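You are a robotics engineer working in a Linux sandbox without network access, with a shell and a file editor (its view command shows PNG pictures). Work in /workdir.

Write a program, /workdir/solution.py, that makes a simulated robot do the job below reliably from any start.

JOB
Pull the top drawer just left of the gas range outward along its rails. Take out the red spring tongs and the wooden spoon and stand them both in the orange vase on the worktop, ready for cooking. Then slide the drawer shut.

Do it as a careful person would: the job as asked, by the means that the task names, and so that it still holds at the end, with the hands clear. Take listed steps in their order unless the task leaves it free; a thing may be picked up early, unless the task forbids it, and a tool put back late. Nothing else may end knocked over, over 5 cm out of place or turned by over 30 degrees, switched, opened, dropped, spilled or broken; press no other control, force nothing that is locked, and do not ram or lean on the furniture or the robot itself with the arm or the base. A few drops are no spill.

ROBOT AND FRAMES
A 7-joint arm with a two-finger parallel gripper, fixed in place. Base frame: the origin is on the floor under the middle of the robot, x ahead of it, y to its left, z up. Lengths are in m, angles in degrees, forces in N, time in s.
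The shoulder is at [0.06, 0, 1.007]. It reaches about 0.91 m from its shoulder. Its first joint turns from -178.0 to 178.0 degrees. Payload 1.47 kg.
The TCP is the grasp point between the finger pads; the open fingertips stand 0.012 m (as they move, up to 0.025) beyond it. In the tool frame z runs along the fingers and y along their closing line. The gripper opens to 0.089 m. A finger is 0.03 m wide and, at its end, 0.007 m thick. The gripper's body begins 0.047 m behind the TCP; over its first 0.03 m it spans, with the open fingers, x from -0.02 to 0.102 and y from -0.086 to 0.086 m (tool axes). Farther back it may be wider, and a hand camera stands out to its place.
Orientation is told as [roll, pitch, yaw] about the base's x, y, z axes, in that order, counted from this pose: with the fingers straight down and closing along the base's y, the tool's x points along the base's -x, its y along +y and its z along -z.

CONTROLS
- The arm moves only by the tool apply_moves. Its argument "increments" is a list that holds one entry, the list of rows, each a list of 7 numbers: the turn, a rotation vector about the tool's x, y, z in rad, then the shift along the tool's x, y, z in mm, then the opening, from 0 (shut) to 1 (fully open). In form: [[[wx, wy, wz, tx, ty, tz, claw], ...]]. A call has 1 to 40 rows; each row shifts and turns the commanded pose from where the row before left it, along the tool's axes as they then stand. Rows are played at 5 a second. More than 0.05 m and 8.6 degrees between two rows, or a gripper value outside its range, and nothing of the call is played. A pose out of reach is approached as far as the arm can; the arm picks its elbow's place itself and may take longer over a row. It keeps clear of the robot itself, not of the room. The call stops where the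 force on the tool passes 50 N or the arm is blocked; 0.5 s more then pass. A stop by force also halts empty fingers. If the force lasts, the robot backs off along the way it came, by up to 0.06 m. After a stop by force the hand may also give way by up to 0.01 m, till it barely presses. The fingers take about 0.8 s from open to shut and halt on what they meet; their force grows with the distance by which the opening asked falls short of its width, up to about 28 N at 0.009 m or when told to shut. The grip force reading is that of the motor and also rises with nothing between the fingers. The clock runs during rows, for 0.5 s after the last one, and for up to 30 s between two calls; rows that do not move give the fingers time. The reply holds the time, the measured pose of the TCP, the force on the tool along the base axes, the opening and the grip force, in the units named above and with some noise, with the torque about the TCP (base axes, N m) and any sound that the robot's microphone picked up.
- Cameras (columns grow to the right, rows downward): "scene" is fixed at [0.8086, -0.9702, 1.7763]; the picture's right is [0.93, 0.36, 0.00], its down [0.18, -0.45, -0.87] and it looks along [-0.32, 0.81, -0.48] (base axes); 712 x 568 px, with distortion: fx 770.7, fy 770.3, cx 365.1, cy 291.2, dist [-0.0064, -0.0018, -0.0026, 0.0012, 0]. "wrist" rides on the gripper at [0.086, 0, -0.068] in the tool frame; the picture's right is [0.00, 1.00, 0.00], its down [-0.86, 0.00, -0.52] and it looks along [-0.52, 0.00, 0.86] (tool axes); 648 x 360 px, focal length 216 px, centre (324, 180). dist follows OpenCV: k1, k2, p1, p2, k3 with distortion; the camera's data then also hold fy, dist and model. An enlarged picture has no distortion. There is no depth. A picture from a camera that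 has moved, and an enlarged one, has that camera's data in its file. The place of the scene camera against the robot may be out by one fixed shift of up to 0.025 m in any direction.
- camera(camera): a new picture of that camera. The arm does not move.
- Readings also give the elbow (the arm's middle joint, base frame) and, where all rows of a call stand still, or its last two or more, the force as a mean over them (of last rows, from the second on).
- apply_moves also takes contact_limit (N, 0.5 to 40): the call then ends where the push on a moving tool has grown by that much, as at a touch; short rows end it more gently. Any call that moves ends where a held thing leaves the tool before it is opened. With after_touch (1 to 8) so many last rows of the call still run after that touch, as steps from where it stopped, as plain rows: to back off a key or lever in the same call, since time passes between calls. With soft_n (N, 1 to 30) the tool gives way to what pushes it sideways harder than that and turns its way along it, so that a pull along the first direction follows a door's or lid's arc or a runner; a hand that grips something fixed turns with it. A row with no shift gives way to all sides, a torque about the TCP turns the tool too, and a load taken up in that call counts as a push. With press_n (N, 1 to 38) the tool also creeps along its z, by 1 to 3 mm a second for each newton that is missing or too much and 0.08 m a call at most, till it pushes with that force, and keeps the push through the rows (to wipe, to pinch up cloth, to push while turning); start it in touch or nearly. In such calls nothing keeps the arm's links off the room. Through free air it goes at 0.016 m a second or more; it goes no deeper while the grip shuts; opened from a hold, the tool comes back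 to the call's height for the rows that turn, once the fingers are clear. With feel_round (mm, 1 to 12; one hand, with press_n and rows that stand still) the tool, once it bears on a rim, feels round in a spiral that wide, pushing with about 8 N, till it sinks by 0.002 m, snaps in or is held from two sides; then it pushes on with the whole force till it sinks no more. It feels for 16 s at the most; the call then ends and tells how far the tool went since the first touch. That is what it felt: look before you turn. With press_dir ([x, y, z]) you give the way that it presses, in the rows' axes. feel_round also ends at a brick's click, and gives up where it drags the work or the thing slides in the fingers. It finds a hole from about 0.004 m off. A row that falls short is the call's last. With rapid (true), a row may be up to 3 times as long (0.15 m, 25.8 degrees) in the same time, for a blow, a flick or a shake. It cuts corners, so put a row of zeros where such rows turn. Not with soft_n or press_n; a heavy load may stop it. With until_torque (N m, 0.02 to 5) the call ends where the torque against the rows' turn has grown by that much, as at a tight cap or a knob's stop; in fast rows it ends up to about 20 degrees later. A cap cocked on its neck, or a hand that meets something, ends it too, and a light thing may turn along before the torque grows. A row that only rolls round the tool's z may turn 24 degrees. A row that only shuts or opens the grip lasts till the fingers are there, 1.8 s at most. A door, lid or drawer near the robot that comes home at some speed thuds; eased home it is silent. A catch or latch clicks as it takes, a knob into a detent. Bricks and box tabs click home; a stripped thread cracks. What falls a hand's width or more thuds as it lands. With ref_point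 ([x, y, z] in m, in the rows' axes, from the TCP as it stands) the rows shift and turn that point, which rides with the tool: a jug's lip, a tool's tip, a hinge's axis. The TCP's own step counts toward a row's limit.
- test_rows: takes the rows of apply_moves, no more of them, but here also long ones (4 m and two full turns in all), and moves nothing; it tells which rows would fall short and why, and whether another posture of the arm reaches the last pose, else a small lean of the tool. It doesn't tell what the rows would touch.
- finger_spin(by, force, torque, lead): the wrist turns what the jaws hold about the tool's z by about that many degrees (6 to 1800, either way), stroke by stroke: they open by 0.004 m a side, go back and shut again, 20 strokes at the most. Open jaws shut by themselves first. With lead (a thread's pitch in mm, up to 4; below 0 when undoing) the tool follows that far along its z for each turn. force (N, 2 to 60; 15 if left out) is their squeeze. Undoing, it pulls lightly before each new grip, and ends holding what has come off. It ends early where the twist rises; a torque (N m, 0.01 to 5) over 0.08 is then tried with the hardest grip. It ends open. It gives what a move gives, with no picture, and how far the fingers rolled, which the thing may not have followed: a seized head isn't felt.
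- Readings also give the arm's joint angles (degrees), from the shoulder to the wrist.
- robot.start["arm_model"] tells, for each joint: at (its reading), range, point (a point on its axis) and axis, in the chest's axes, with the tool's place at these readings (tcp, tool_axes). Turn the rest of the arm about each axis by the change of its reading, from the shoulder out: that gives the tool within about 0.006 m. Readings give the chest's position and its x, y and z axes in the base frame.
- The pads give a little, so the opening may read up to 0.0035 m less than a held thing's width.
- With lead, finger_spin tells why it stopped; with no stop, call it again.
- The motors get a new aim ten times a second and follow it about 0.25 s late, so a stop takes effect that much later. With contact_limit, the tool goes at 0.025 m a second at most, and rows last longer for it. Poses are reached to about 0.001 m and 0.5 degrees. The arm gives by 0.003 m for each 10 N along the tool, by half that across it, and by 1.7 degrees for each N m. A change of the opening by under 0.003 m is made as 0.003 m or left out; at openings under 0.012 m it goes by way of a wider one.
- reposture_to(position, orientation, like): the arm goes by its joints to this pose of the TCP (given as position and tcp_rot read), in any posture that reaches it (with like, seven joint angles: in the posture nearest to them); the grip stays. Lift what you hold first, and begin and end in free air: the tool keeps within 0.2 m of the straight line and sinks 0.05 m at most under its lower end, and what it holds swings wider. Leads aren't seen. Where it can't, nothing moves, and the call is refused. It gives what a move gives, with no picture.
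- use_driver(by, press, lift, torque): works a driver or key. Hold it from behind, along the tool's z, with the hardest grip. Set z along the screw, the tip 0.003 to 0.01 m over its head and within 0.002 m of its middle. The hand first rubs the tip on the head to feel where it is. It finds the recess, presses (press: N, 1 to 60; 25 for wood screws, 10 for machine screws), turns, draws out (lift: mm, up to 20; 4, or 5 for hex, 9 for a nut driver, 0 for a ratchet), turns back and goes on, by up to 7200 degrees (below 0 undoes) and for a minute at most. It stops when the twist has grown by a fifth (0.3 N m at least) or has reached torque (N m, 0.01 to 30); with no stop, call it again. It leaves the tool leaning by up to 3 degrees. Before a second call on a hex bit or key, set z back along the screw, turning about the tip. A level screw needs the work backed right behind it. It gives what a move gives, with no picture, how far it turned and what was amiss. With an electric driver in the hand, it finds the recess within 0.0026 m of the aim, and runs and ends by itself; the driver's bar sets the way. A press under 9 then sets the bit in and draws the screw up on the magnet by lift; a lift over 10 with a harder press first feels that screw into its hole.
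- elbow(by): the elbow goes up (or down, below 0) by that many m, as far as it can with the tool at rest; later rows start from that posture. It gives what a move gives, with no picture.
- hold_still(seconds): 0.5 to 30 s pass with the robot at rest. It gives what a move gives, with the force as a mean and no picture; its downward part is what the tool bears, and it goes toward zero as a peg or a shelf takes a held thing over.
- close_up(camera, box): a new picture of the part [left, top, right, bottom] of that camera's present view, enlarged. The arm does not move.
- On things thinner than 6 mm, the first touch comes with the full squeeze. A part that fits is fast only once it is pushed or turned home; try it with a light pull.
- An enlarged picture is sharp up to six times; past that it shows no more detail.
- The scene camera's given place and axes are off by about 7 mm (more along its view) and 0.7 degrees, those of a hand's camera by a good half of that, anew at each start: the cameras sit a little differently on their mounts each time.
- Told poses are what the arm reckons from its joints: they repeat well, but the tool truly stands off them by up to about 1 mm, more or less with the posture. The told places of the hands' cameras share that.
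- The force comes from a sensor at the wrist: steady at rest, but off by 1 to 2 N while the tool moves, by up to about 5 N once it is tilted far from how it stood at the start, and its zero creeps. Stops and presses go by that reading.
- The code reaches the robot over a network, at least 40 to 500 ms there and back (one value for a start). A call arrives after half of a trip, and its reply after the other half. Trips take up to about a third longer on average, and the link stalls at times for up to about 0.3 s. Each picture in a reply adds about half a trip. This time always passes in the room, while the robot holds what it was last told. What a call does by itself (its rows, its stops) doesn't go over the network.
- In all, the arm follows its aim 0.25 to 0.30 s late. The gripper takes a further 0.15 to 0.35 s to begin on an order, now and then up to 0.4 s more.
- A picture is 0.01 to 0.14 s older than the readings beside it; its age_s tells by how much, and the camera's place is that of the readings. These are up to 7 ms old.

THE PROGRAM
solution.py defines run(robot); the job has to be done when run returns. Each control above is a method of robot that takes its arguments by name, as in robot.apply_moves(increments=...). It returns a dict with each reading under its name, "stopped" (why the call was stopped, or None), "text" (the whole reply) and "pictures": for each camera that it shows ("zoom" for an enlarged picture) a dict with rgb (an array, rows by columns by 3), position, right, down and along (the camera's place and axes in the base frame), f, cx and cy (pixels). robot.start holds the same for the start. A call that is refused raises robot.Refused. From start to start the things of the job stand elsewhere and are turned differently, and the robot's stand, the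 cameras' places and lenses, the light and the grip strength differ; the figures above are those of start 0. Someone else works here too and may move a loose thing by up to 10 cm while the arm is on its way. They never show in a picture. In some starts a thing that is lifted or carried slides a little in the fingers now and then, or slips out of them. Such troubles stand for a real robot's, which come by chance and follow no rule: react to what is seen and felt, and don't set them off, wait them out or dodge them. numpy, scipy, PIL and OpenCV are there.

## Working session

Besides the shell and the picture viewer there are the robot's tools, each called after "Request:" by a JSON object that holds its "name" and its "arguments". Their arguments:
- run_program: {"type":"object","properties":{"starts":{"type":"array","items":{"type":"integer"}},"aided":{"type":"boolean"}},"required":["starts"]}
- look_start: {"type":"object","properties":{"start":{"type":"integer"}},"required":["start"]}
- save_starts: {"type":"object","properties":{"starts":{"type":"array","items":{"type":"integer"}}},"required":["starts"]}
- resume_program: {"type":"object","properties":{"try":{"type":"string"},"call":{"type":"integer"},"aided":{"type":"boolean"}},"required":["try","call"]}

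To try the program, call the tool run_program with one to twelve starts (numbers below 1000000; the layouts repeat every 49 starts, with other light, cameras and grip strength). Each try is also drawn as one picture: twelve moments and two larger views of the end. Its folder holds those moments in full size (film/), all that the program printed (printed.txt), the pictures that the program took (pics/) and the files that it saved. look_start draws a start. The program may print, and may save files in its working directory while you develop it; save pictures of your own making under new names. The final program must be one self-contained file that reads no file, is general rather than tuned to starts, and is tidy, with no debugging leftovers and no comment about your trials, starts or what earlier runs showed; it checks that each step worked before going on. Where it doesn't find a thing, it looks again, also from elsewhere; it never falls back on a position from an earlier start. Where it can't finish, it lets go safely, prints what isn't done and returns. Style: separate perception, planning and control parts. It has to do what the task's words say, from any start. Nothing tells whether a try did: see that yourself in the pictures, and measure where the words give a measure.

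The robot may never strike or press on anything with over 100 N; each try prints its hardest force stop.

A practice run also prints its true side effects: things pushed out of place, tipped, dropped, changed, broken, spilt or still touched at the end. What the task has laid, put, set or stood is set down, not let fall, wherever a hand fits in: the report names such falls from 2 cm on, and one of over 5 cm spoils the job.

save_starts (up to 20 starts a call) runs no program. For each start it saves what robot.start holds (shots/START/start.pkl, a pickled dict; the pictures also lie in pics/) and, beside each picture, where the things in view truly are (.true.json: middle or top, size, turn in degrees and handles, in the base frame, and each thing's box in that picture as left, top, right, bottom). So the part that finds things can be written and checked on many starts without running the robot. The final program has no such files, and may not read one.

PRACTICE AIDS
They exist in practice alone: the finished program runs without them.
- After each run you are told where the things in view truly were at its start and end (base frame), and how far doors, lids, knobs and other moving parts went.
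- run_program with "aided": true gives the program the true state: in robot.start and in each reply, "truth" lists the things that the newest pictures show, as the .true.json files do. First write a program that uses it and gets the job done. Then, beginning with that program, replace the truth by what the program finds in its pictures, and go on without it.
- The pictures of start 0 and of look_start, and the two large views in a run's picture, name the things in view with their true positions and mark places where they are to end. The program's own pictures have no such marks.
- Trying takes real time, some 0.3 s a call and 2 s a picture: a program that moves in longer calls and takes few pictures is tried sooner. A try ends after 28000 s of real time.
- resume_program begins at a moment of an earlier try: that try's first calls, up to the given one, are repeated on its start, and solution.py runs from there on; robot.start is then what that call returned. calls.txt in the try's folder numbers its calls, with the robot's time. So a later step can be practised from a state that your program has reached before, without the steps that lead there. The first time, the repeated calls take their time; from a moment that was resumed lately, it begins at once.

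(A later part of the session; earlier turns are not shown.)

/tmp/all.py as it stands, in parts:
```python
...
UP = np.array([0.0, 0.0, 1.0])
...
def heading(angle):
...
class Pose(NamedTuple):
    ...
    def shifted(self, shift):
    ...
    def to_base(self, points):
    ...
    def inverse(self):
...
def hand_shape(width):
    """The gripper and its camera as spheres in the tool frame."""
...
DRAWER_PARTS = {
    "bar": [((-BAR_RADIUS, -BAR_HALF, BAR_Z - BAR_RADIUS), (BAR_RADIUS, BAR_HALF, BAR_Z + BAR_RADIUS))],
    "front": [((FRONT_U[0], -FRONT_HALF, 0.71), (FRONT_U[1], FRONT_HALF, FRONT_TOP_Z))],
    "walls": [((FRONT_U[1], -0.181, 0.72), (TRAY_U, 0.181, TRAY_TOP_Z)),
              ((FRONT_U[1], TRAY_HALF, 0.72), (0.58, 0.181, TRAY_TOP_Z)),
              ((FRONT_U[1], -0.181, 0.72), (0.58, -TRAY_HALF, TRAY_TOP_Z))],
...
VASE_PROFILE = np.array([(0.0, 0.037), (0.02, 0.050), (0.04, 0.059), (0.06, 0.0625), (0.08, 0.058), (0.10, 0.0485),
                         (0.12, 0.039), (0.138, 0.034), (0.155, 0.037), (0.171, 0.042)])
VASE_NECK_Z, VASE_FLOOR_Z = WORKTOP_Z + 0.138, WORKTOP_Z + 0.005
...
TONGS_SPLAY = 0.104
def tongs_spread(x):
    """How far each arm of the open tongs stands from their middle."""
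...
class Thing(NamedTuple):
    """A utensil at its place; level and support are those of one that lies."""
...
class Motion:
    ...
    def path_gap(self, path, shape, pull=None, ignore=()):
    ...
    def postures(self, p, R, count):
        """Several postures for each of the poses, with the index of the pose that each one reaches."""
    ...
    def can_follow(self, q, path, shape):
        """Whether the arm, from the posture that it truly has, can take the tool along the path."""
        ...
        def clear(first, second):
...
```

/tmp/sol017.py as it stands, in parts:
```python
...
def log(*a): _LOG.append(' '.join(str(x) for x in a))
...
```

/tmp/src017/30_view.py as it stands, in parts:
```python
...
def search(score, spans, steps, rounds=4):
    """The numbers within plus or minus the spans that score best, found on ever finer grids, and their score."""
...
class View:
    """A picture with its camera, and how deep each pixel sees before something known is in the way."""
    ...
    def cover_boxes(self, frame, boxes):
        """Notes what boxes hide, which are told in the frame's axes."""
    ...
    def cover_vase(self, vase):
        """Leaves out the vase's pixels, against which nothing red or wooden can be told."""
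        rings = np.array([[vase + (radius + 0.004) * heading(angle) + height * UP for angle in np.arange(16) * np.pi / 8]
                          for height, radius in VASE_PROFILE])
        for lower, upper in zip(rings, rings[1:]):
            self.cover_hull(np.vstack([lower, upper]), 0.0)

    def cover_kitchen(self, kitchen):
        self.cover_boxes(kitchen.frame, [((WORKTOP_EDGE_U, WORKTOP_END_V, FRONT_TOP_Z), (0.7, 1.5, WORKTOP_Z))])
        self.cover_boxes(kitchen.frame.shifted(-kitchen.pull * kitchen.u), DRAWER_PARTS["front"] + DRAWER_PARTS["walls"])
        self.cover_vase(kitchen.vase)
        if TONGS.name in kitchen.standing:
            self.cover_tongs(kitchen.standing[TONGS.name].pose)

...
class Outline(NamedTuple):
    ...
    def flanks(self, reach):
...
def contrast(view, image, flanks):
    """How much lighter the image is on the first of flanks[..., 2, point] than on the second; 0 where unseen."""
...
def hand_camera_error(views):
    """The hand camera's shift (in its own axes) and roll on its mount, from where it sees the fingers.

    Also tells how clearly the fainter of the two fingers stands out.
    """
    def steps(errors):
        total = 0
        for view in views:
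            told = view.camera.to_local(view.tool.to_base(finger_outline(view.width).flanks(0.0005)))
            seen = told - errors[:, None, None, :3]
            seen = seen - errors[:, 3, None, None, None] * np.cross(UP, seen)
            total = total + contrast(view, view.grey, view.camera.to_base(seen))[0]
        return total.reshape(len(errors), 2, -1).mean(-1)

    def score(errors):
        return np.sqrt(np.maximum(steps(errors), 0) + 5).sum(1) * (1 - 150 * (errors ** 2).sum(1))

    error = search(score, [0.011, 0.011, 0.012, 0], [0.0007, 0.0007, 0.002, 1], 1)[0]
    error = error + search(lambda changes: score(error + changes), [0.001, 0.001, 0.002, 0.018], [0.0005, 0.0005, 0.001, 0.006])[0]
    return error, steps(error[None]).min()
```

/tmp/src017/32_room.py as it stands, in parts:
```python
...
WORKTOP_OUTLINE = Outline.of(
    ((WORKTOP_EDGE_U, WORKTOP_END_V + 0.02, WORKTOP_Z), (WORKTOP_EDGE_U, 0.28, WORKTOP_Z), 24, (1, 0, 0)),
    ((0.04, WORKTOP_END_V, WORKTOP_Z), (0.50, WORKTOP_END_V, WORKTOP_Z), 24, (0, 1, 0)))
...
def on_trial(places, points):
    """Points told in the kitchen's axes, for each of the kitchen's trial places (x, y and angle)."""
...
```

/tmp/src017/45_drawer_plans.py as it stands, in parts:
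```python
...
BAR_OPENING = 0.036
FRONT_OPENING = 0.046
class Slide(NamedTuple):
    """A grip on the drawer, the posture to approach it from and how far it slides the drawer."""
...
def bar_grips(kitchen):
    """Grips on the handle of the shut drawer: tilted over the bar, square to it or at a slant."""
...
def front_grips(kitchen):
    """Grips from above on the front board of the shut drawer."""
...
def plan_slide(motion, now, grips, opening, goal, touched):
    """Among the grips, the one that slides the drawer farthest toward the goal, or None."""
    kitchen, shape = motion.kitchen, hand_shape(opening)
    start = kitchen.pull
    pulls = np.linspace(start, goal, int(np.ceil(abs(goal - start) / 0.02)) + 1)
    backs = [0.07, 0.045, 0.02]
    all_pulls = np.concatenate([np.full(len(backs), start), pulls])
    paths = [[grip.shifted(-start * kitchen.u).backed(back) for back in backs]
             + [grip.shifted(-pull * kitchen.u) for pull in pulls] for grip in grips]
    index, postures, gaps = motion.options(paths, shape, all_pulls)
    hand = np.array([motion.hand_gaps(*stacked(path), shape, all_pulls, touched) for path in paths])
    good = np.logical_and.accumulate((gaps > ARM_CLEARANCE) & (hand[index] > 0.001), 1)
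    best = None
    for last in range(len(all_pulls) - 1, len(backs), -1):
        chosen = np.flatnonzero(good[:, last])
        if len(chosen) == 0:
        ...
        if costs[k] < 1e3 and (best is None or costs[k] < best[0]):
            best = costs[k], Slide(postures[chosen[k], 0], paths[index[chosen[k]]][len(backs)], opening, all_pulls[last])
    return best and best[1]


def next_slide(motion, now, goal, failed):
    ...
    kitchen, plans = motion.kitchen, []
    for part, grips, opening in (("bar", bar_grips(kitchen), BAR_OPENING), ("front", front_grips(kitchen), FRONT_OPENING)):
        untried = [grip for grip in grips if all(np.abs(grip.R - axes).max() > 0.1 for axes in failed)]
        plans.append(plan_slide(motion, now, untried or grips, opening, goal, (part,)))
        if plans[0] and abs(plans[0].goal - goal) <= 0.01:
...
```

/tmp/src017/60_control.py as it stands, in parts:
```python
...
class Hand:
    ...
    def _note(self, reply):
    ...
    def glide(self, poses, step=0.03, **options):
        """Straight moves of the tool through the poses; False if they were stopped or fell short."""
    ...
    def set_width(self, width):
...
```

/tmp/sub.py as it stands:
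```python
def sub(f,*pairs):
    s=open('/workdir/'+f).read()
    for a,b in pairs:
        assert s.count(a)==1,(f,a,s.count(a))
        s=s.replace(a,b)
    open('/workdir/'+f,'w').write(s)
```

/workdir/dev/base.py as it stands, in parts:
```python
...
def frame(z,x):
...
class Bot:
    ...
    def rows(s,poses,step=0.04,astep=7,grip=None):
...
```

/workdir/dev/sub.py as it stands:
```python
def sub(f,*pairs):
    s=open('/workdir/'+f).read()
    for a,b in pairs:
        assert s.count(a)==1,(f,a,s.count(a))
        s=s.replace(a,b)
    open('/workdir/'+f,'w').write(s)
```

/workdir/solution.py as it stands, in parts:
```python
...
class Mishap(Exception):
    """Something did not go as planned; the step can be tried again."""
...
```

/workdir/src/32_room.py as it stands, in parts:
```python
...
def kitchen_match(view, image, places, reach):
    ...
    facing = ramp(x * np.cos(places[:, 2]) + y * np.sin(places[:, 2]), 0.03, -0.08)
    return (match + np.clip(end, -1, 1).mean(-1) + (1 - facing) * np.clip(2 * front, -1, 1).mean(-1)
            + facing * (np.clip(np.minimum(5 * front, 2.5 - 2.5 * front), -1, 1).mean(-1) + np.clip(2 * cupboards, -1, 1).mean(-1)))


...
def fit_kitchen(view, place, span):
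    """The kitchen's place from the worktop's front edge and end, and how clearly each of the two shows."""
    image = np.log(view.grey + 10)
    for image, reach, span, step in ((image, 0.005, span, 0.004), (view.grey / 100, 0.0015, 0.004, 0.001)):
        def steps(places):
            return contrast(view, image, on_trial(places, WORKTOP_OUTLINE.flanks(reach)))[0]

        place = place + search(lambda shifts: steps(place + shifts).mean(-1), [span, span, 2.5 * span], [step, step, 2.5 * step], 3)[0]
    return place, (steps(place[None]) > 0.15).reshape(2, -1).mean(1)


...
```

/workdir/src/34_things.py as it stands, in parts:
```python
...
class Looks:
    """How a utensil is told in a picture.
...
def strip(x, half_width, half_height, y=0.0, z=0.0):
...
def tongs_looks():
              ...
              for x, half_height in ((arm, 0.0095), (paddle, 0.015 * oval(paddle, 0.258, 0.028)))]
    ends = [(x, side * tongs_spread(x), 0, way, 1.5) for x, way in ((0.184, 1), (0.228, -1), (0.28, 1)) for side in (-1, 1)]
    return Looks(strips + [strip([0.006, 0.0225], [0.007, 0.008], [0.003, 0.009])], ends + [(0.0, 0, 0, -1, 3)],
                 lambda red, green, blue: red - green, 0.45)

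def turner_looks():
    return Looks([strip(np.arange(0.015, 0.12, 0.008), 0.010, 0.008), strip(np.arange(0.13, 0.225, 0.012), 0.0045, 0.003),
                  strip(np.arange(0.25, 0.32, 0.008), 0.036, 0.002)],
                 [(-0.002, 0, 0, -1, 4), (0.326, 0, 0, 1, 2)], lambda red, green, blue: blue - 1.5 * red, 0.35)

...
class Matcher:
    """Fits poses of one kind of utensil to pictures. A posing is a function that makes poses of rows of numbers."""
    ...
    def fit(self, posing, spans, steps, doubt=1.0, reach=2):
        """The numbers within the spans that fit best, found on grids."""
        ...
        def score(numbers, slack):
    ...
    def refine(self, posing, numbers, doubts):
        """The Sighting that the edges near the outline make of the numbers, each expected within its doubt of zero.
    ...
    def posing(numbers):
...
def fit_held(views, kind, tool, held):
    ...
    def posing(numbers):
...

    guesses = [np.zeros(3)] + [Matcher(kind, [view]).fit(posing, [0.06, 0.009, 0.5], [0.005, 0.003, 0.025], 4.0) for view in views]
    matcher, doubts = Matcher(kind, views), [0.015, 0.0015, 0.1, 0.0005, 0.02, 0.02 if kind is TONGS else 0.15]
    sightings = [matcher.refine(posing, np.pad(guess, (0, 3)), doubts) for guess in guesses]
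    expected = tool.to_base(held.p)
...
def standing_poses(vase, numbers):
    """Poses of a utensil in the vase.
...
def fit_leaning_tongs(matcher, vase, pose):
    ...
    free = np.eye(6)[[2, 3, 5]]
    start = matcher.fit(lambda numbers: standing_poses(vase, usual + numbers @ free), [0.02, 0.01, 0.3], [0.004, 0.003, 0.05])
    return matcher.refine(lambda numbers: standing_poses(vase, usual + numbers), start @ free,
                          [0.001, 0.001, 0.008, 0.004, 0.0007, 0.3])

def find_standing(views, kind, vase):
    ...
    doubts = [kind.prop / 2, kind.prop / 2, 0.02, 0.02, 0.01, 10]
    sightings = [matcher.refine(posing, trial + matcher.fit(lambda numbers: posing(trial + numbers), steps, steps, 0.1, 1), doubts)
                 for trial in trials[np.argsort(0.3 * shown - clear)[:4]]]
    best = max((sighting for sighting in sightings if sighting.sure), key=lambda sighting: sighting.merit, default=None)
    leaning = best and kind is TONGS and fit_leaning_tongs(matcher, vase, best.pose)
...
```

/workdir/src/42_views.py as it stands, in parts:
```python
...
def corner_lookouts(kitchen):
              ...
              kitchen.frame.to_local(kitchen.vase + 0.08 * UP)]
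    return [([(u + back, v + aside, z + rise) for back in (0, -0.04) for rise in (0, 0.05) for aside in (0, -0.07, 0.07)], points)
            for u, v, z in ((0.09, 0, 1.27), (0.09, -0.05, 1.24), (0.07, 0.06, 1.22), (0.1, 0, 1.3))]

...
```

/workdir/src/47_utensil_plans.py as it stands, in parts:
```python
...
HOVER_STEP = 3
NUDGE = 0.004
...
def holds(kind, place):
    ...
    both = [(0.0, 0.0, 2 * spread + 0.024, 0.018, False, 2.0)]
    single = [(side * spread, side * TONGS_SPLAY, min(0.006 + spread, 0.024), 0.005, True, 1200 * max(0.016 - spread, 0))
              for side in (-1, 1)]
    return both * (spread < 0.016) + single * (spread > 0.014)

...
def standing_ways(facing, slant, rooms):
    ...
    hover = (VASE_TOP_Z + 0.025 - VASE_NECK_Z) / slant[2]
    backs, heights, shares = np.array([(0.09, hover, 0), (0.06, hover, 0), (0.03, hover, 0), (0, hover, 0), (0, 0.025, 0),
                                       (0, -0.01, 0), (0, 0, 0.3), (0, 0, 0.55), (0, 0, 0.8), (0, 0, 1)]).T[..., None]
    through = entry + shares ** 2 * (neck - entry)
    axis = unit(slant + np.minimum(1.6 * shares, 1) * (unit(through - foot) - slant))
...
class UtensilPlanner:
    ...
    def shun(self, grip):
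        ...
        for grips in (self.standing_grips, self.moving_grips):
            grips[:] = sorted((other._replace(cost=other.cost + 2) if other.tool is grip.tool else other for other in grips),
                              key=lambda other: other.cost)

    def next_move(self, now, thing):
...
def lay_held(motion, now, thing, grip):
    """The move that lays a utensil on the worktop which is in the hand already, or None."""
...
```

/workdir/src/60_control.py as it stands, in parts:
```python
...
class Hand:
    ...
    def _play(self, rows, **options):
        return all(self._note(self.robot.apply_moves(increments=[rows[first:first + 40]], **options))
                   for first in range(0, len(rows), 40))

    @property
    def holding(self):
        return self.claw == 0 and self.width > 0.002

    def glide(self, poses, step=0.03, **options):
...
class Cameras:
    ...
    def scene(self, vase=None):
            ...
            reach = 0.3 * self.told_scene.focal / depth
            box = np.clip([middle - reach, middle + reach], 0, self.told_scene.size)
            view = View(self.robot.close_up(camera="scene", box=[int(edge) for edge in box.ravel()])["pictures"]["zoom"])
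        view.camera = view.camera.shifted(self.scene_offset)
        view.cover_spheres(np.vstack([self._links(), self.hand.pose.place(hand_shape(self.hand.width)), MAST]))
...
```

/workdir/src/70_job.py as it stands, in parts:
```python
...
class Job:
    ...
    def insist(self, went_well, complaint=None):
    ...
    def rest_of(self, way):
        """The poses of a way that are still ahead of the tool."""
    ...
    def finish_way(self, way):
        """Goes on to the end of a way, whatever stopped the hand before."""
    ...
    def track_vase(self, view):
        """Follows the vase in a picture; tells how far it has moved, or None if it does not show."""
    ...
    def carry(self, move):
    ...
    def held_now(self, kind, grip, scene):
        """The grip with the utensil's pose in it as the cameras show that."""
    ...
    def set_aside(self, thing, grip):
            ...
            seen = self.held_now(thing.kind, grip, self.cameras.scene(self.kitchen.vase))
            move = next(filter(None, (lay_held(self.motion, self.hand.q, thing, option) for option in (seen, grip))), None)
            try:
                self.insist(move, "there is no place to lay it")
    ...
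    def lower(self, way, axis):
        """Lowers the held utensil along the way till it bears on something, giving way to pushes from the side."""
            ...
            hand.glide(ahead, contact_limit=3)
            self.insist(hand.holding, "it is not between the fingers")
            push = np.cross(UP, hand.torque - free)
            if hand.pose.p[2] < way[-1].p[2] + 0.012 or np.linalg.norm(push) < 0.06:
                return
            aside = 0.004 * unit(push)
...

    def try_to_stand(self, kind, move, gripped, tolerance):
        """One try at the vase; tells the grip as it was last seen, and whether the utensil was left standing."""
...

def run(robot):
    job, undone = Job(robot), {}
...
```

```bash
cd /workdir; cat > /tmp/e2.py <<'EOF'
exec(open('/workdir/dev/sub.py').read())
sub('src/30_view.py',
('''        rings = np.array([[vase + (radius + 0.004) * heading(angle) + height * UP for angle in np.arange(16) * np.pi / 8]
                          for height, radius in VASE_PROFILE])
''','''        circle = np.array([heading(angle) for angle in np.arange(16) * np.pi / 8])
        rings = [vase + (radius + 0.004) * circle + height * UP for height, radius in VASE_PROFILE]
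'''),
('''        self.cover_boxes(kitchen.frame.shifted(-kitchen.pull * kitchen.u), DRAWER_PARTS["front"] + DRAWER_PARTS["walls"])
''','''        drawer = kitchen.frame.shifted(-kitchen.pull * kitchen.u)
        self.cover_boxes(drawer, DRAWER_PARTS["front"] + DRAWER_PARTS["walls"])
'''),
('''    error = search(score, [0.011, 0.011, 0.012, 0], [0.0007, 0.0007, 0.002, 1], 1)[0]
    error = error + search(lambda changes: score(error + changes), [0.001, 0.001, 0.002, 0.018], [0.0005, 0.0005, 0.001, 0.006])[0]
''','''    rough = search(score, [0.011, 0.011, 0.012, 0], [0.0007, 0.0007, 0.002, 1], 1)[0]
    error = rough + search(lambda changes: score(rough + changes),
                           [0.001, 0.001, 0.002, 0.018], [0.0005, 0.0005, 0.001, 0.006])[0]
'''))
sub('src/32_room.py',
('''    return (match + np.clip(end, -1, 1).mean(-1) + (1 - facing) * np.clip(2 * front, -1, 1).mean(-1)
            + facing * (np.clip(np.minimum(5 * front, 2.5 - 2.5 * front), -1, 1).mean(-1) + np.clip(2 * cupboards, -1, 1).mean(-1)))
''','''    end, from_above, from_ahead, cupboards = (np.clip(steps, -1, 1).mean(-1) for steps in (
        end, 2 * front, np.minimum(5 * front, 2.5 - 2.5 * front), 2 * cupboards))
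    return match + end + (1 - facing) * from_above + facing * (from_ahead + cupboards)
'''),
('''    image = np.log(view.grey + 10)
    for image, reach, span, step in ((image, 0.005, span, 0.004), (view.grey / 100, 0.0015, 0.004, 0.001)):
        def steps(places):
            return contrast(view, image, on_trial(places, WORKTOP_OUTLINE.flanks(reach)))[0]

        place = place + search(lambda shifts: steps(place + shifts).mean(-1), [span, span, 2.5 * span], [step, step, 2.5 * step], 3)[0]
    return place, (steps(place[None]) > 0.15).reshape(2, -1).mean(1)
''','''    scale = np.array([1, 1, 2.5])
    rough, fine = (np.log(view.grey + 10), 0.005), (view.grey / 100, 0.0015)

    def steps(places, image, reach):
        return contrast(view, image, on_trial(places, WORKTOP_OUTLINE.flanks(reach)))[0]

    for stage, span, step in ((rough, span, 0.004), (fine, 0.004, 0.001)):
        place = place + search(lambda shifts: steps(place + shifts, *stage).mean(-1), span * scale, step * scale, 3)[0]
    return place, (steps(place[None], *fine) > 0.15).reshape(2, -1).mean(1)
'''))
sub('src/34_things.py',
('''    ends = [(x, side * tongs_spread(x), 0, way, 1.5) for x, way in ((0.184, 1), (0.228, -1), (0.28, 1)) for side in (-1, 1)]
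''','''    ends = [(x, side * tongs_spread(x), 0, way, 1.5)
            for x, way in ((0.184, 1), (0.228, -1), (0.28, 1)) for side in (-1, 1)]
'''),
('''    return Looks([strip(np.arange(0.015, 0.12, 0.008), 0.010, 0.008), strip(np.arange(0.13, 0.225, 0.012), 0.0045, 0.003),
                  strip(np.arange(0.25, 0.32, 0.008), 0.036, 0.002)],
''','''    handle, stem, blade = np.arange(0.015, 0.12, 0.008), np.arange(0.13, 0.225, 0.012), np.arange(0.25, 0.32, 0.008)
    return Looks([strip(handle, 0.010, 0.008), strip(stem, 0.0045, 0.003), strip(blade, 0.036, 0.002)],
'''),
('''    guesses = [np.zeros(3)] + [Matcher(kind, [view]).fit(posing, [0.06, 0.009, 0.5], [0.005, 0.003, 0.025], 4.0) for view in views]
''','''    guesses = [np.zeros(3)] + [Matcher(kind, [view]).fit(posing, [0.06, 0.009, 0.5], [0.005, 0.003, 0.025], 4.0)
                               for view in views]
'''),
('''    start = matcher.fit(lambda numbers: standing_poses(vase, usual + numbers @ free), [0.02, 0.01, 0.3], [0.004, 0.003, 0.05])
''','''    start = matcher.fit(lambda numbers: standing_poses(vase, usual + numbers @ free),
                        [0.02, 0.01, 0.3], [0.004, 0.003, 0.05])
'''),
('''    sightings = [matcher.refine(posing, trial + matcher.fit(lambda numbers: posing(trial + numbers), steps, steps, 0.1, 1), doubts)
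                 for trial in trials[np.argsort(0.3 * shown - clear)[:4]]]
''','''    starts = [trial + matcher.fit(lambda numbers: posing(trial + numbers), steps, steps, 0.1, 1)
              for trial in trials[np.argsort(0.3 * shown - clear)[:4]]]
    sightings = [matcher.refine(posing, start, doubts) for start in starts]
'''))
sub('src/42_views.py',
('''    return [([(u + back, v + aside, z + rise) for back in (0, -0.04) for rise in (0, 0.05) for aside in (0, -0.07, 0.07)], points)
''','''    shifts = list(product((0, -0.04), (0, 0.05), (0, -0.07, 0.07)))
    return [([(u + back, v + aside, z + rise) for back, rise, aside in shifts], points)
'''))
sub('src/45_drawer_plans.py',
('''            best = costs[k], Slide(postures[chosen[k], 0], paths[index[chosen[k]]][len(backs)], opening, all_pulls[last])
''','''            grip = paths[index[chosen[k]]][len(backs)]
            best = costs[k], Slide(postures[chosen[k], 0], grip, opening, all_pulls[last])
'''),
('''    for part, grips, opening in (("bar", bar_grips(kitchen), BAR_OPENING), ("front", front_grips(kitchen), FRONT_OPENING)):
''','''    for part, grips, opening in (("bar", bar_grips(kitchen), BAR_OPENING),
                                 ("front", front_grips(kitchen), FRONT_OPENING)):
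'''))
sub('src/47_utensil_plans.py',
('''    single = [(side * spread, side * TONGS_SPLAY, min(0.006 + spread, 0.024), 0.005, True, 1200 * max(0.016 - spread, 0))
              for side in (-1, 1)]
''','''    opening, cost = min(0.006 + spread, 0.024), 1200 * max(0.016 - spread, 0)
    single = [(side * spread, side * TONGS_SPLAY, opening, 0.005, True, cost) for side in (-1, 1)]
'''),
('''    backs, heights, shares = np.array([(0.09, hover, 0), (0.06, hover, 0), (0.03, hover, 0), (0, hover, 0), (0, 0.025, 0),
                                       (0, -0.01, 0), (0, 0, 0.3), (0, 0, 0.55), (0, 0, 0.8), (0, 0, 1)]).T[..., None]
''','''    nearing = [(back, hover, 0) for back in np.linspace(0.09, 0, HOVER_STEP + 1)]
    entering = [(0, 0.025, 0), (0, -0.01, 0)] + [(0, 0, share) for share in (0.3, 0.55, 0.8, 1)]
    backs, heights, shares = np.array(nearing + entering).T[..., None]
'''),
('''            grips[:] = sorted((other._replace(cost=other.cost + 2) if other.tool is grip.tool else other for other in grips),
                              key=lambda other: other.cost)
''','''            grips[:] = [other._replace(cost=other.cost + 2) if other.tool is grip.tool else other for other in grips]
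            grips.sort(key=lambda other: other.cost)
'''))
sub('src/60_control.py',
('''            box = np.clip([middle - reach, middle + reach], 0, self.told_scene.size)
            view = View(self.robot.close_up(camera="scene", box=[int(edge) for edge in box.ravel()])["pictures"]["zoom"])
''','''            box = np.clip([middle - reach, middle + reach], 0, self.told_scene.size).astype(int).ravel().tolist()
            view = View(self.robot.close_up(camera="scene", box=box)["pictures"]["zoom"])
'''),
('''        return all(self._note(self.robot.apply_moves(increments=[rows[first:first + 40]], **options))
                   for first in range(0, len(rows), 40))
''','''        try:
            return all(self._note(self.robot.apply_moves(increments=[rows[first:first + 40]], **options))
                       for first in range(0, len(rows), 40))
        except self.robot.Refused as refusal:
            self.stopped = str(refusal)
            return False
'''))
sub('src/70_job.py',
('''            move = next(filter(None, (lay_held(self.motion, self.hand.q, thing, option) for option in (seen, grip))), None)
''','''            move = lay_held(self.motion, self.hand.q, thing, seen) or lay_held(self.motion, self.hand.q, thing, grip)
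'''))
s=open('src/70_job.py').read()
a=s.index('    def try_to_stand'); b=s.index('def run(robot)')
s=s[:a]+'''    def hover(self, kind, move, gripped):
        """Brings the held utensil over the vase's mouth, steering by how the cameras show both.

        Tells the grip as it was last seen, and the way from beside the vase to its floor, or None if that is not clear.
        """
        hand, kitchen, motion, planned_vase = self.hand, self.kitchen, self.motion, self.kitchen.vase
        grip, way, shape = move.grip, move.put.way_in, hand_shape(move.grip.width)
        moved = self.track_vase(self.cameras.scene(kitchen.vase))
        if (moved or 0) > 0.015 or not motion.can_follow(hand.q, way, shape):
            return grip, None
        for _ in range(3):
            self.insist(hand.glide(self.rest_of(way[:HOVER_STEP + 1]), step=0.02))
            scene = self.cameras.scene(kitchen.vase)
            self.track_vase(scene)
            grip = self.held_now(kind, gripped, scene)
            way = [tool.carry(move.grip.held).shifted(kitchen.vase - planned_vase).carry(grip.held.inverse())
                   for tool in move.put.way_in]
            if not (motion.path_gap(way, shape, ignore=tuple(kitchen.standing)) > 0
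                    and motion.path_gap(way, shape) > -NUDGE - 0.002
                    and motion.can_follow(hand.q, way[HOVER_STEP:], shape)):
                return grip, None
            if np.linalg.norm(way[HOVER_STEP].to_base(grip.held.p) - hand.pose.to_base(grip.held.p)) < 0.01:
                break
        return grip, way

    def try_to_stand(self, kind, move, gripped, tolerance):
        """One try at the vase; tells the grip as it was last seen, and whether the utensil was left standing."""
        hand, kitchen = self.hand, self.kitchen
        self.carry(move)
        grip, way = self.hover(kind, move, gripped)
        if not way:
            return grip, False
        self.lower(way[HOVER_STEP:], way[-1].carry(grip.held).R[:, 0])
        grip = self.held_now(kind, gripped, self.cameras.scene(kitchen.vase))
        standing = hand.pose.carry(grip.held)
        passing = standing.p + standing.R[:, 0] * (VASE_NECK_Z - standing.p[2]) / standing.R[2, 0]
        if standing.p[2] < VASE_FLOOR_Z + tolerance and np.linalg.norm((passing - kitchen.vase)[:2]) < 0.033:
            hand.set_width(grip.opening)
            kitchen.standing[kind.name] = Thing(kind, standing)
            away = move.put.way_out
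            self.finish_way([hand.pose.shifted(pose.p - away[0].p) for pose in away])
            return grip, True
        kitchen.snags = np.vstack([kitchen.snags, [*standing.p, 0.008]])
        self.insist(self.finish_way(way[::-1]))
        return grip, False


'''+s[b:]
open('src/70_job.py','w').write(s)
EOF
python3 /tmp/e2.py; ./build.sh; python3 dev/lint.py; export OMP_NUM_THREADS=1; timeout 550 python3 dev/plan_all.py 0 17 | cut -c1-250
```

```text
2501 solution.py
long way_up 34
long route 33
0 t 2s: stand L205 y-26 t10 c-1 r0 0.8/0.6, hid0.0 | w 7s: stand L200 y0 t-10 c-1 r0 0.9/3.0, hid0.0
17 t 3s: stand L195 y-25 t10 c1 r24 1.3/0.7, hid0.0 | w 7s: stand L200 y0 t10 c1 r0 1.4/1.8, hid0.0
```

```bash
cd /workdir; cat > /tmp/e3.py <<'EOF'
exec(open('/workdir/dev/sub.py').read())
sub('src/70_job.py',
('''            self.insist(hand.holding, "it is not between the fingers")
            push = np.cross(UP, hand.torque - free)
            if hand.pose.p[2] < way[-1].p[2] + 0.012 or np.linalg.norm(push) < 0.06:
''','''            push = np.cross(UP, hand.torque - free)
            if not hand.holding or hand.pose.p[2] < way[-1].p[2] + 0.012 or np.linalg.norm(push) < 0.06:
'''),
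('''        grip = self.held_now(kind, gripped, self.cameras.scene(kitchen.vase))
        standing = hand.pose.carry(grip.held)
''','''        if not hand.holding:
            self.leave_vase(move)
            raise Mishap("it has slipped out at the vase")
        grip = self.held_now(kind, gripped, self.cameras.scene(kitchen.vase))
        standing = hand.pose.carry(grip.held)
'''),
('''            hand.set_width(grip.opening)
            kitchen.standing[kind.name] = Thing(kind, standing)
            away = move.put.way_out
            self.finish_way([hand.pose.shifted(pose.p - away[0].p) for pose in away])
            return grip, True
''','''            kitchen.standing[kind.name] = Thing(kind, standing)
            self.leave_vase(move)
            return grip, True
'''),
('''        self.insist(self.finish_way(way[::-1]))
        return grip, False

''','''        self.insist(self.finish_way(way[::-1]))
        return grip, False

    def leave_vase(self, move):
        """Opens the jaws and draws the hand off the utensil, from wherever the lowering has ended."""
        hand, away = self.hand, move.put.way_out
        hand.set_width(move.grip.opening)
        self.finish_way([hand.pose.shifted(pose.p - away[0].p) for pose in away])

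'''))
EOF
python3 /tmp/e3.py; ./build.sh dev/spy.py dev/p9.py; cp solution.py /tmp/sol018.py; rm -rf /tmp/src018; cp -r src /tmp/src018
```

```text
2598 solution.py
```

Request:
{"name": "run_program", "arguments": {"starts": [49,50,51,52,53,56,66,67,73,74,83,94], "aided": true}}

```text
start 49: the program ran to its end; ended at 234 s after 108 calls; force stops 0; side effects: none; picture: runs/018_start49/film.png
truly, at the start (base frame, m): pan cabinet right drawer middle [0.711, 0.292, 0.77], slid to 0.0 (shut 0.0, open 0.4); vase middle [0.597, 0.504, 1.0], turned -133.0 degrees
truly, at the end (base frame, m): pan cabinet right drawer middle [0.711, 0.292, 0.77], slid to 0.0 (shut 0.0, open 0.4); tongs middle [0.607, 0.519, 1.063], turned -1.0 degrees; vase middle [0.597, 0.504, 1.0], turned -133.0 degrees; wooden spoon middle [0.578, 0.508, 1.059], turned 172.0 degrees
truly, parts that move: pan cabinet right drawer slides from 0 (shut) to 400 (open) mm: 0 at the start, 0 to 359.7 on the way, 0 at the end; left front burner knob turns from 0 (shut) to 180 (open) degrees: 0 at the start, 0 to 0 on the way, 0 at the end; left rear burner knob turns from 0 (shut) to 180 (open) degrees: 0 at the start, 0 to 0 on the way, 0 at the end; pan cabinet right door turns from 0 (shut) to 100 (open) degrees: 0 at the start, 0 to 0 on the way, 0 at the end; pan cabinet left drawer slides from 0 (shut) to 400 (open) mm: 0 at the start, 0 to 0 on the way, 0 at the end
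T:stand L205 t-0 W:stand L200 t-10 Done: the tongs and the spoon stand in the vase, and the drawer is shut. |

start 50: the program ran to its end; ended at 236 s after 105 calls; force stops 0; side effects: none; picture: runs/018_start50/film.png
truly, at the start (base frame, m): pan cabinet right drawer middle [0.747, 0.469, 0.77], slid to 0.0 (shut 0.0, open 0.4); vase middle [0.665, 0.354, 1.0], turned 62.0 degrees
truly, at the end (base frame, m): pan cabinet right drawer middle [0.747, 0.469, 0.77], slid to 0.0 (shut 0.0, open 0.4); tongs middle [0.676, 0.366, 1.063], turned -14.0 degrees; vase middle [0.665, 0.354, 1.0], turned 62.0 degrees; wooden spoon middle [0.645, 0.348, 1.057], turned -163.0 degrees
truly, parts that move: pan cabinet right drawer slides from 0 (shut) to 400 (open) mm: 0 at the start, 0 to 386.2 on the way, 0 at the end; left front burner knob turns from 0 (shut) to 180 (open) degrees: 0 at the start, 0 to 0 on the way, 0 at the end; left rear burner knob turns from 0 (shut) to 180 (open) degrees: 0 at the start, 0 to 0 on the way, 0 at the end; pan cabinet right door turns from 0 (shut) to 100 (open) degrees: 0 at the start, 0 to 0 on the way, 0 at the end
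T:stand L205 t-0 W:stand L200 t-10 Done: the tongs and the spoon stand in the vase, and the drawer is shut. |

start 51: the program ran to its end; ended at 340 s after 137 calls; force stops 0; side effects: none; picture: runs/018_start51/film.png
truly, at the start (base frame, m): pan cabinet right drawer middle [0.447, 0.659, 0.77], slid to 0.0 (shut 0.0, open 0.4); vase middle [0.274, 0.735, 1.0], turned -153.0 degrees; rubber glove middle [0.055, 0.458, 0.905]
truly, at the end (base frame, m): pan cabinet right drawer middle [0.447, 0.659, 0.77], slid to 0.0 (shut 0.0, open 0.4); tongs middle [0.264, 0.75, 1.061], turned 78.0 degrees; vase middle [0.274, 0.735, 1.0], turned -153.0 degrees; wooden spoon middle [0.266, 0.716, 1.058], turned -119.0 degrees; rubber glove middle [0.055, 0.458, 0.905]
truly, parts that move: pan cabinet right drawer slides from 0 (shut) to 400 (open) mm: 0 at the start, 0 to 383 on the way, 0 at the end; left front burner knob turns from 0 (shut) to 180 (open) degrees: 0 at the start, 0 to 0 on the way, 0 at the end; left rear burner knob turns from 0 (shut) to 180 (open) degrees: 0 at the start, 0 to 0 on the way, 0 at the end; pan cabinet right door turns from 0 (shut) to 100 (open) degrees: 0 at the start, 0 to 0 on the way, 0 at the end; pan cabinet left drawer slides from 0 (shut) to 400 (open) mm: 0 at the start, 0 to 0 on the way, 0 at the end
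T:drag L135 t-0 T:stand L195 t-10 W:stand L200 t-0 The wooden spoon: stopped in row 2: the held thing left the tool; the commanded pose is now the measured one | W:stand L200 t10 Done: the tongs and the spoon stand in the vase, and the drawer is shut. |

start 52: the program ran to its end; ended at 234 s after 111 calls; force stops 0; side effects: none; picture: runs/018_start52/film.png
truly, at the start (base frame, m): pan cabinet right drawer middle [0.809, 0.103, 0.77], slid to 0.0 (shut 0.0, open 0.4); vase middle [0.719, 0.305, 1.0], turned -59.0 degrees
truly, at the end (base frame, m): pan cabinet right drawer middle [0.809, 0.103, 0.77], slid to 0.0 (shut 0.0, open 0.4); tongs middle [0.726, 0.321, 1.062], turned 5.0 degrees; vase middle [0.719, 0.305, 1.0], turned -59.0 degrees; wooden spoon middle [0.707, 0.289, 1.058], turned -135.0 degrees
truly, parts that move: pan cabinet right drawer slides from 0 (shut) to 400 (open) mm: 0 at the start, 0 to 392.5 on the way, 0 at the end; left rear burner knob turns from 0 (shut) to 180 (open) degrees: 0 at the start, 0 to 0 on the way, 0 at the end; left front burner knob turns from 0 (shut) to 180 (open) degrees: 0 at the start, 0 to 0 on the way, 0 at the end; pan cabinet right door turns from 0 (shut) to 100 (open) degrees: 0 at the start, 0 to 0 on the way, 0 at the end; pan cabinet left drawer slides from 0 (shut) to 400 (open) mm: 0 at the start, 0 to 0 on the way, 0 at the end
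T:stand L205 t-0 W:stand L200 t-0 Done: the tongs and the spoon stand in the vase, and the drawer is shut. |

start 53: the program ran to its end; ended at 359 s after 172 calls; force stops 0; side effects: none; picture: runs/018_start53/film.png
truly, at the start (base frame, m): pan cabinet right drawer middle [0.246, 0.759, 0.77], slid to 0.0 (shut 0.0, open 0.4); vase middle [0.083, 0.775, 1.0], turned -163.0 degrees; rubber glove middle [-0.145, 0.558, 0.905]
truly, at the end (base frame, m): pan cabinet right drawer middle [0.246, 0.759, 0.77], slid to 0.0 (shut 0.0, open 0.4); tongs middle [0.068, 0.784, 1.063], turned 86.0 degrees; vase middle [0.083, 0.775, 1.0], turned -163.0 degrees; wooden spoon middle [0.092, 0.757, 1.058], turned -63.0 degrees; rubber glove middle [-0.145, 0.558, 0.905]
truly, parts that move: pan cabinet right drawer slides from 0 (shut) to 400 (open) mm: 0 at the start, 0 to 352.7 on the way, 0 at the end; left front burner knob turns from 0 (shut) to 180 (open) degrees: 0 at the start, 0 to 0 on the way, 0 at the end; left rear burner knob turns from 0 (shut) to 180 (open) degrees: 0 at the start, 0 to 0 on the way, 0 at the end; pan cabinet right door turns from 0 (shut) to 100 (open) degrees: 0 at the start, 0 to 0 on the way, 0 at the end; pan cabinet left drawer slides from 0 (shut) to 400 (open) mm: 0 at the start, 0 to 0 on the way, 0 at the end
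T:stand L205 t-10 W:lay L115 t-0 W:stand L200 t-0 The wooden spoon: it does not lie where it was seen | W:stand L200 t10 (retry) The wooden spoon: it cannot be stood in the vase as it is held | W:stand L200 t10 (retry) Done: the tongs and the spoon stand in the vase, and the drawer is shut. |

start 56: the program ran to its end; ended at 225 s after 101 calls; force stops 0; side effects: none; picture: runs/018_start56/film.png
truly, at the start (base frame, m): pan cabinet right drawer middle [0.759, 0.153, 0.77], slid to 0.0 (shut 0.0, open 0.4); vase middle [0.819, 0.009, 1.0], turned -71.0 degrees; left front burner knob middle [0.505, -0.179, 0.866], turned to 0.0 degrees (shut 0.0, open 180.0)
truly, at the end (base frame, m): pan cabinet right drawer middle [0.759, 0.153, 0.77], slid to 0.0 (shut 0.0, open 0.4); tongs middle [0.828, 0.023, 1.061], turned 5.0 degrees; vase middle [0.819, 0.009, 1.0], turned -71.0 degrees; wooden spoon middle [0.799, 0.001, 1.058], turned -178.0 degrees; left front burner knob middle [0.505, -0.179, 0.866], turned to 0.0 degrees (shut 0.0, open 180.0)
truly, parts that move: pan cabinet right drawer slides from 0 (shut) to 400 (open) mm: 0 at the start, 0 to 388.7 on the way, 0 at the end; left front burner knob turns from 0 (shut) to 180 (open) degrees: 0 at the start, 0 to 0 on the way, 0 at the end; left rear burner knob turns from 0 (shut) to 180 (open) degrees: 0 at the start, 0 to 0 on the way, 0 at the end; pan cabinet right door turns from 0 (shut) to 100 (open) degrees: 0 at the start, 0 to 0 on the way, 0 at the end
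T:stand L205 t-0 W:stand L200 t-0 Done: the tongs and the spoon stand in the vase, and the drawer is shut. |

start 66: the program ran to its end; ended at 244 s after 103 calls; force stops 0; side effects: none; picture: runs/018_start66/film.png
truly, at the start (base frame, m): pan cabinet right drawer middle [0.645, -0.287, 0.77], slid to 0.0 (shut 0.0, open 0.4); vase middle [0.661, -0.443, 1.0], turned -150.0 degrees
truly, at the end (base frame, m): pan cabinet right drawer middle [0.645, -0.287, 0.77], slid to 0.0 (shut 0.0, open 0.4); tongs middle [0.676, -0.432, 1.063], turned -19.0 degrees; vase middle [0.661, -0.443, 1.0], turned -150.0 degrees; wooden spoon middle [0.639, -0.446, 1.061], turned 176.0 degrees
truly, parts that move: pan cabinet right drawer slides from 0 (shut) to 400 (open) mm: 0 at the start, 0 to 273.3 on the way, 0 at the end; left front burner knob turns from 0 (shut) to 180 (open) degrees: 0 at the start, 0 to 0 on the way, 0 at the end; pan cabinet right door turns from 0 (shut) to 100 (open) degrees: 0 at the start, 0 to 0 on the way, 0 at the end; left rear burner knob turns from 0 (shut) to 180 (open) degrees: 0 at the start, 0 to 0 on the way, 0 at the end; oven light key slides from 0 (shut) to 2 (open) mm: -0 at the start, -0 to -0 on the way, -0 at the end
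T:stand L195 t10 W:stand L200 t-0 Done: the tongs and the spoon stand in the vase, and the drawer is shut. |

start 67: the program ran to its end; ended at 360 s after 142 calls; force stops 0; side effects: none; picture: runs/018_start67/film.png
truly, at the start (base frame, m): pan cabinet right drawer middle [0.609, 0.403, 0.77], slid to 0.0 (shut 0.0, open 0.4); vase middle [0.658, 0.324, 1.0], turned -154.0 degrees
truly, at the end (base frame, m): pan cabinet right drawer middle [0.609, 0.403, 0.77], slid to 0.0 (shut 0.0, open 0.4); tongs middle [0.713, 0.424, 0.929], turned -3.0 degrees; vase middle [0.658, 0.324, 1.0], turned -154.0 degrees; wooden spoon middle [0.634, 0.332, 1.065], turned 134.0 degrees
truly, parts that move: pan cabinet right drawer slides from 0 (shut) to 400 (open) mm: 0 at the start, 0 to 249.6 on the way, 0 at the end; left front burner knob turns from 0 (shut) to 180 (open) degrees: 0 at the start, 0 to 0 on the way, 0 at the end; pan cabinet left drawer slides from 0 (shut) to 400 (open) mm: 0 at the start, 0 to 0 on the way, 0 at the end; pan cabinet right door turns from 0 (shut) to 100 (open) degrees: 0 at the start, 0 to 0 on the way, 0 at the end; left rear burner knob turns from 0 (shut) to 180 (open) degrees: 0 at the start, 0 to 0 on the way, 0 at the end
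T:stand L205 t20 The tongs: the held thing left the tool; the commanded pose is now the measured one | W:lay L95 t-10 W:stand L200 t-0 Not done: standing the tongs in the vase (no grip on the tongs is within reach) |

start 73: the program ran to its end; ended at 550 s after 196 calls; force stops 0; side effects: vase tipped; vase was pushed out of place; picture: runs/018_start73/film.png
truly, at the start (base frame, m): pan cabinet right drawer middle [0.297, 0.709, 0.77], slid to 0.0 (shut 0.0, open 0.4); vase middle [0.195, 0.843, 1.0], turned -127.0 degrees
truly, at the end (base frame, m): pan cabinet right drawer middle [0.297, 0.709, 0.77], slid to 0.0 (shut 0.0, open 0.4); tongs middle [0.186, 0.735, 0.966], turned -90.0 degrees; vase middle [0.19, 0.797, 0.967], turned 154.0 degrees; wooden spoon middle [0.17, 0.724, 0.938], turned -108.0 degrees
truly, parts that move: pan cabinet right drawer slides from 0 (shut) to 400 (open) mm: 0 at the start, 0 to 301.9 on the way, 0 at the end; left front burner knob turns from 0 (shut) to 180 (open) degrees: 0 at the start, 0 to 0 on the way, 0 at the end; left rear burner knob turns from 0 (shut) to 180 (open) degrees: 0 at the start, 0 to 0 on the way, 0 at the end; pan cabinet right door turns from 0 (shut) to 100 (open) degrees: 0 at the start, 0 to 0 on the way, 0 at the end; plate cupboard right door turns from 0 (shut) to 100 (open) degrees: 0 at the start, 0 to 0 on the way, 0 at the end; pan cabinet left drawer slides from 0 (shut) to 400 (open) mm: 0 at the start, 0 to 0 on the way, 0 at the end
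T:stand L250 t10 W:lay L95 t-0 W:stand L200 t-0 The wooden spoon: it does not stand in the vase | Not done: standing the wooden spoon in the vase (no grip on the wooden spoon is within reach); standing the tongs in the vase (the tongs cannot be found) |

start 74: the program ran to its end; ended at 481 s after 209 calls; force stops 0; side effects: none; picture: runs/018_start74/film.png
truly, at the start (base frame, m): pan cabinet right drawer middle [0.64, 0.434, 0.77], slid to 0.0 (shut 0.0, open 0.4); vase middle [0.52, 0.391, 1.0], turned 139.0 degrees
truly, at the end (base frame, m): pan cabinet right drawer middle [0.64, 0.434, 0.77], slid to 0.0 (shut 0.0, open 0.4); tongs middle [0.505, 0.399, 1.063], turned 95.0 degrees; vase middle [0.52, 0.391, 1.0], turned 139.0 degrees; wooden spoon middle [0.521, 0.37, 1.057], turned -89.0 degrees
truly, parts that move: pan cabinet right drawer slides from 0 (shut) to 400 (open) mm: 0 at the start, 0 to 291.9 on the way, 0 at the end; left front burner knob turns from 0 (shut) to 180 (open) degrees: 0 at the start, 0 to 0 on the way, 0 at the end; left rear burner knob turns from 0 (shut) to 180 (open) degrees: 0 at the start, 0 to 0 on the way, 0 at the end; pan cabinet right door turns from 0 (shut) to 100 (open) degrees: 0 at the start, 0 to 0 on the way, 0 at the end; oven temperature knob turns from 0 (shut) to 260 (open) degrees: 0 at the start, 0 to 0 on the way, 0 at the end
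T:drag L135 t-10 T:lay L135 t-10 T:stand L195 t-20 W:drag L95 t-0 W:lay L55 t-0 W:stand L200 t-0 The wooden spoon: stopped in row 11: the held thing left the tool; the commanded pose is now the measured one | W:stand L200 t-10 Done: the tongs and the spoon stand in the vase, and the drawer is shut. |

start 83: the program ran to its end; ended at 432 s after 197 calls; force stops 0; side effects: none; picture: runs/018_start83/film.png
truly, at the start (base frame, m): pan cabinet right drawer middle [0.428, 0.646, 0.77], slid to 0.0 (shut 0.0, open 0.4); vase middle [0.556, 0.621, 1.0], turned -17.0 degrees
truly, at the end (base frame, m): pan cabinet right drawer middle [0.428, 0.646, 0.77], slid to 0.0 (shut 0.0, open 0.4); tongs middle [0.558, 0.639, 1.062], turned 34.0 degrees; vase middle [0.556, 0.621, 1.0], turned -17.0 degrees; wooden spoon middle [0.55, 0.6, 1.057], turned -114.0 degrees
truly, parts that move: pan cabinet right drawer slides from 0 (shut) to 400 (open) mm: 0 at the start, 0 to 298.3 on the way, 0 at the end; left front burner knob turns from 0 (shut) to 180 (open) degrees: 0 at the start, 0 to 0 on the way, 0 at the end; left rear burner knob turns from 0 (shut) to 180 (open) degrees: 0 at the start, 0 to 0 on the way, 0 at the end; pan cabinet right door turns from 0 (shut) to 100 (open) degrees: 0 at the start, 0 to 0 on the way, 0 at the end; pan cabinet left drawer slides from 0 (shut) to 400 (open) mm: 0 at the start, 0 to 0 on the way, 0 at the end
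T:drag L135 t-10 T:lay L115 t-0 T:stand L205 t-0 W:lay L15 t10 The wooden spoon: stopped in row 4: the held thing left the tool; the commanded pose is now the measured one | W:lay L95 t-10 W:stand L200 t-0 Done: the tongs and the spoon stand in the vase, and the drawer is shut. |

start 94: the program ran to its end; ended at 340 s after 162 calls; force stops 0; side effects: none; picture: runs/018_start94/film.png
truly, at the start (base frame, m): pan cabinet right drawer middle [0.759, -0.047, 0.77], slid to 0.0 (shut 0.0, open 0.4); vase middle [0.908, -0.008, 1.0], turned 96.0 degrees
truly, at the end (base frame, m): pan cabinet right drawer middle [0.759, -0.047, 0.77], slid to 0.0 (shut 0.0, open 0.4); tongs middle [0.909, 0.009, 1.063], turned 28.0 degrees; vase middle [0.908, -0.008, 1.0], turned 96.0 degrees; wooden spoon middle [0.889, -0.014, 1.058], turned -154.0 degrees
truly, parts that move: pan cabinet right drawer slides from 0 (shut) to 400 (open) mm: 0 at the start, 0 to 388 on the way, 0 at the end; left front burner knob turns from 0 (shut) to 180 (open) degrees: 0 at the start, 0 to 0 on the way, 0 at the end; left rear burner knob turns from 0 (shut) to 180 (open) degrees: 0 at the start, 0 to 0 on the way, 0 at the end; pan cabinet right door turns from 0 (shut) to 100 (open) degrees: 0 at the start, 0 to 0 on the way, 0 at the end; pan cabinet left drawer slides from 0 (shut) to 400 (open) mm: 0 at the start, 0 to 0 on the way, 0 at the end
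T:drag L135 t-20 T:stand L195 t-10 W:stand L200 t-0 The wooden spoon: stopped in row 3: the held thing left the tool; the commanded pose is now the measured one | W:stand L190 t-0 Done: the tongs and the spoon stand in the vase, and the drawer is shut. |
```

```bash
cd /workdir; grep -n "carry_out" runs/018_start73/calls.log; awk '/carry_out wooden spoon stand/{f=1} f' runs/018_start73/calls.log | cut -c1-230 | head -60
```

```text
30:> carry_out ('tongs', 'stand L250 t10 c1 r0', 'cost 1.4 1.9')
80:> carry_out ('wooden spoon', 'lay L95 t-0 c-1 r0', 'cost 1.1 -0.0')
108:> carry_out ('wooden spoon', 'stand L200 t-0 c1 r0', 'cost -0.0 0.8')
158:< carry_out RAISES it does not stand in the vase
```

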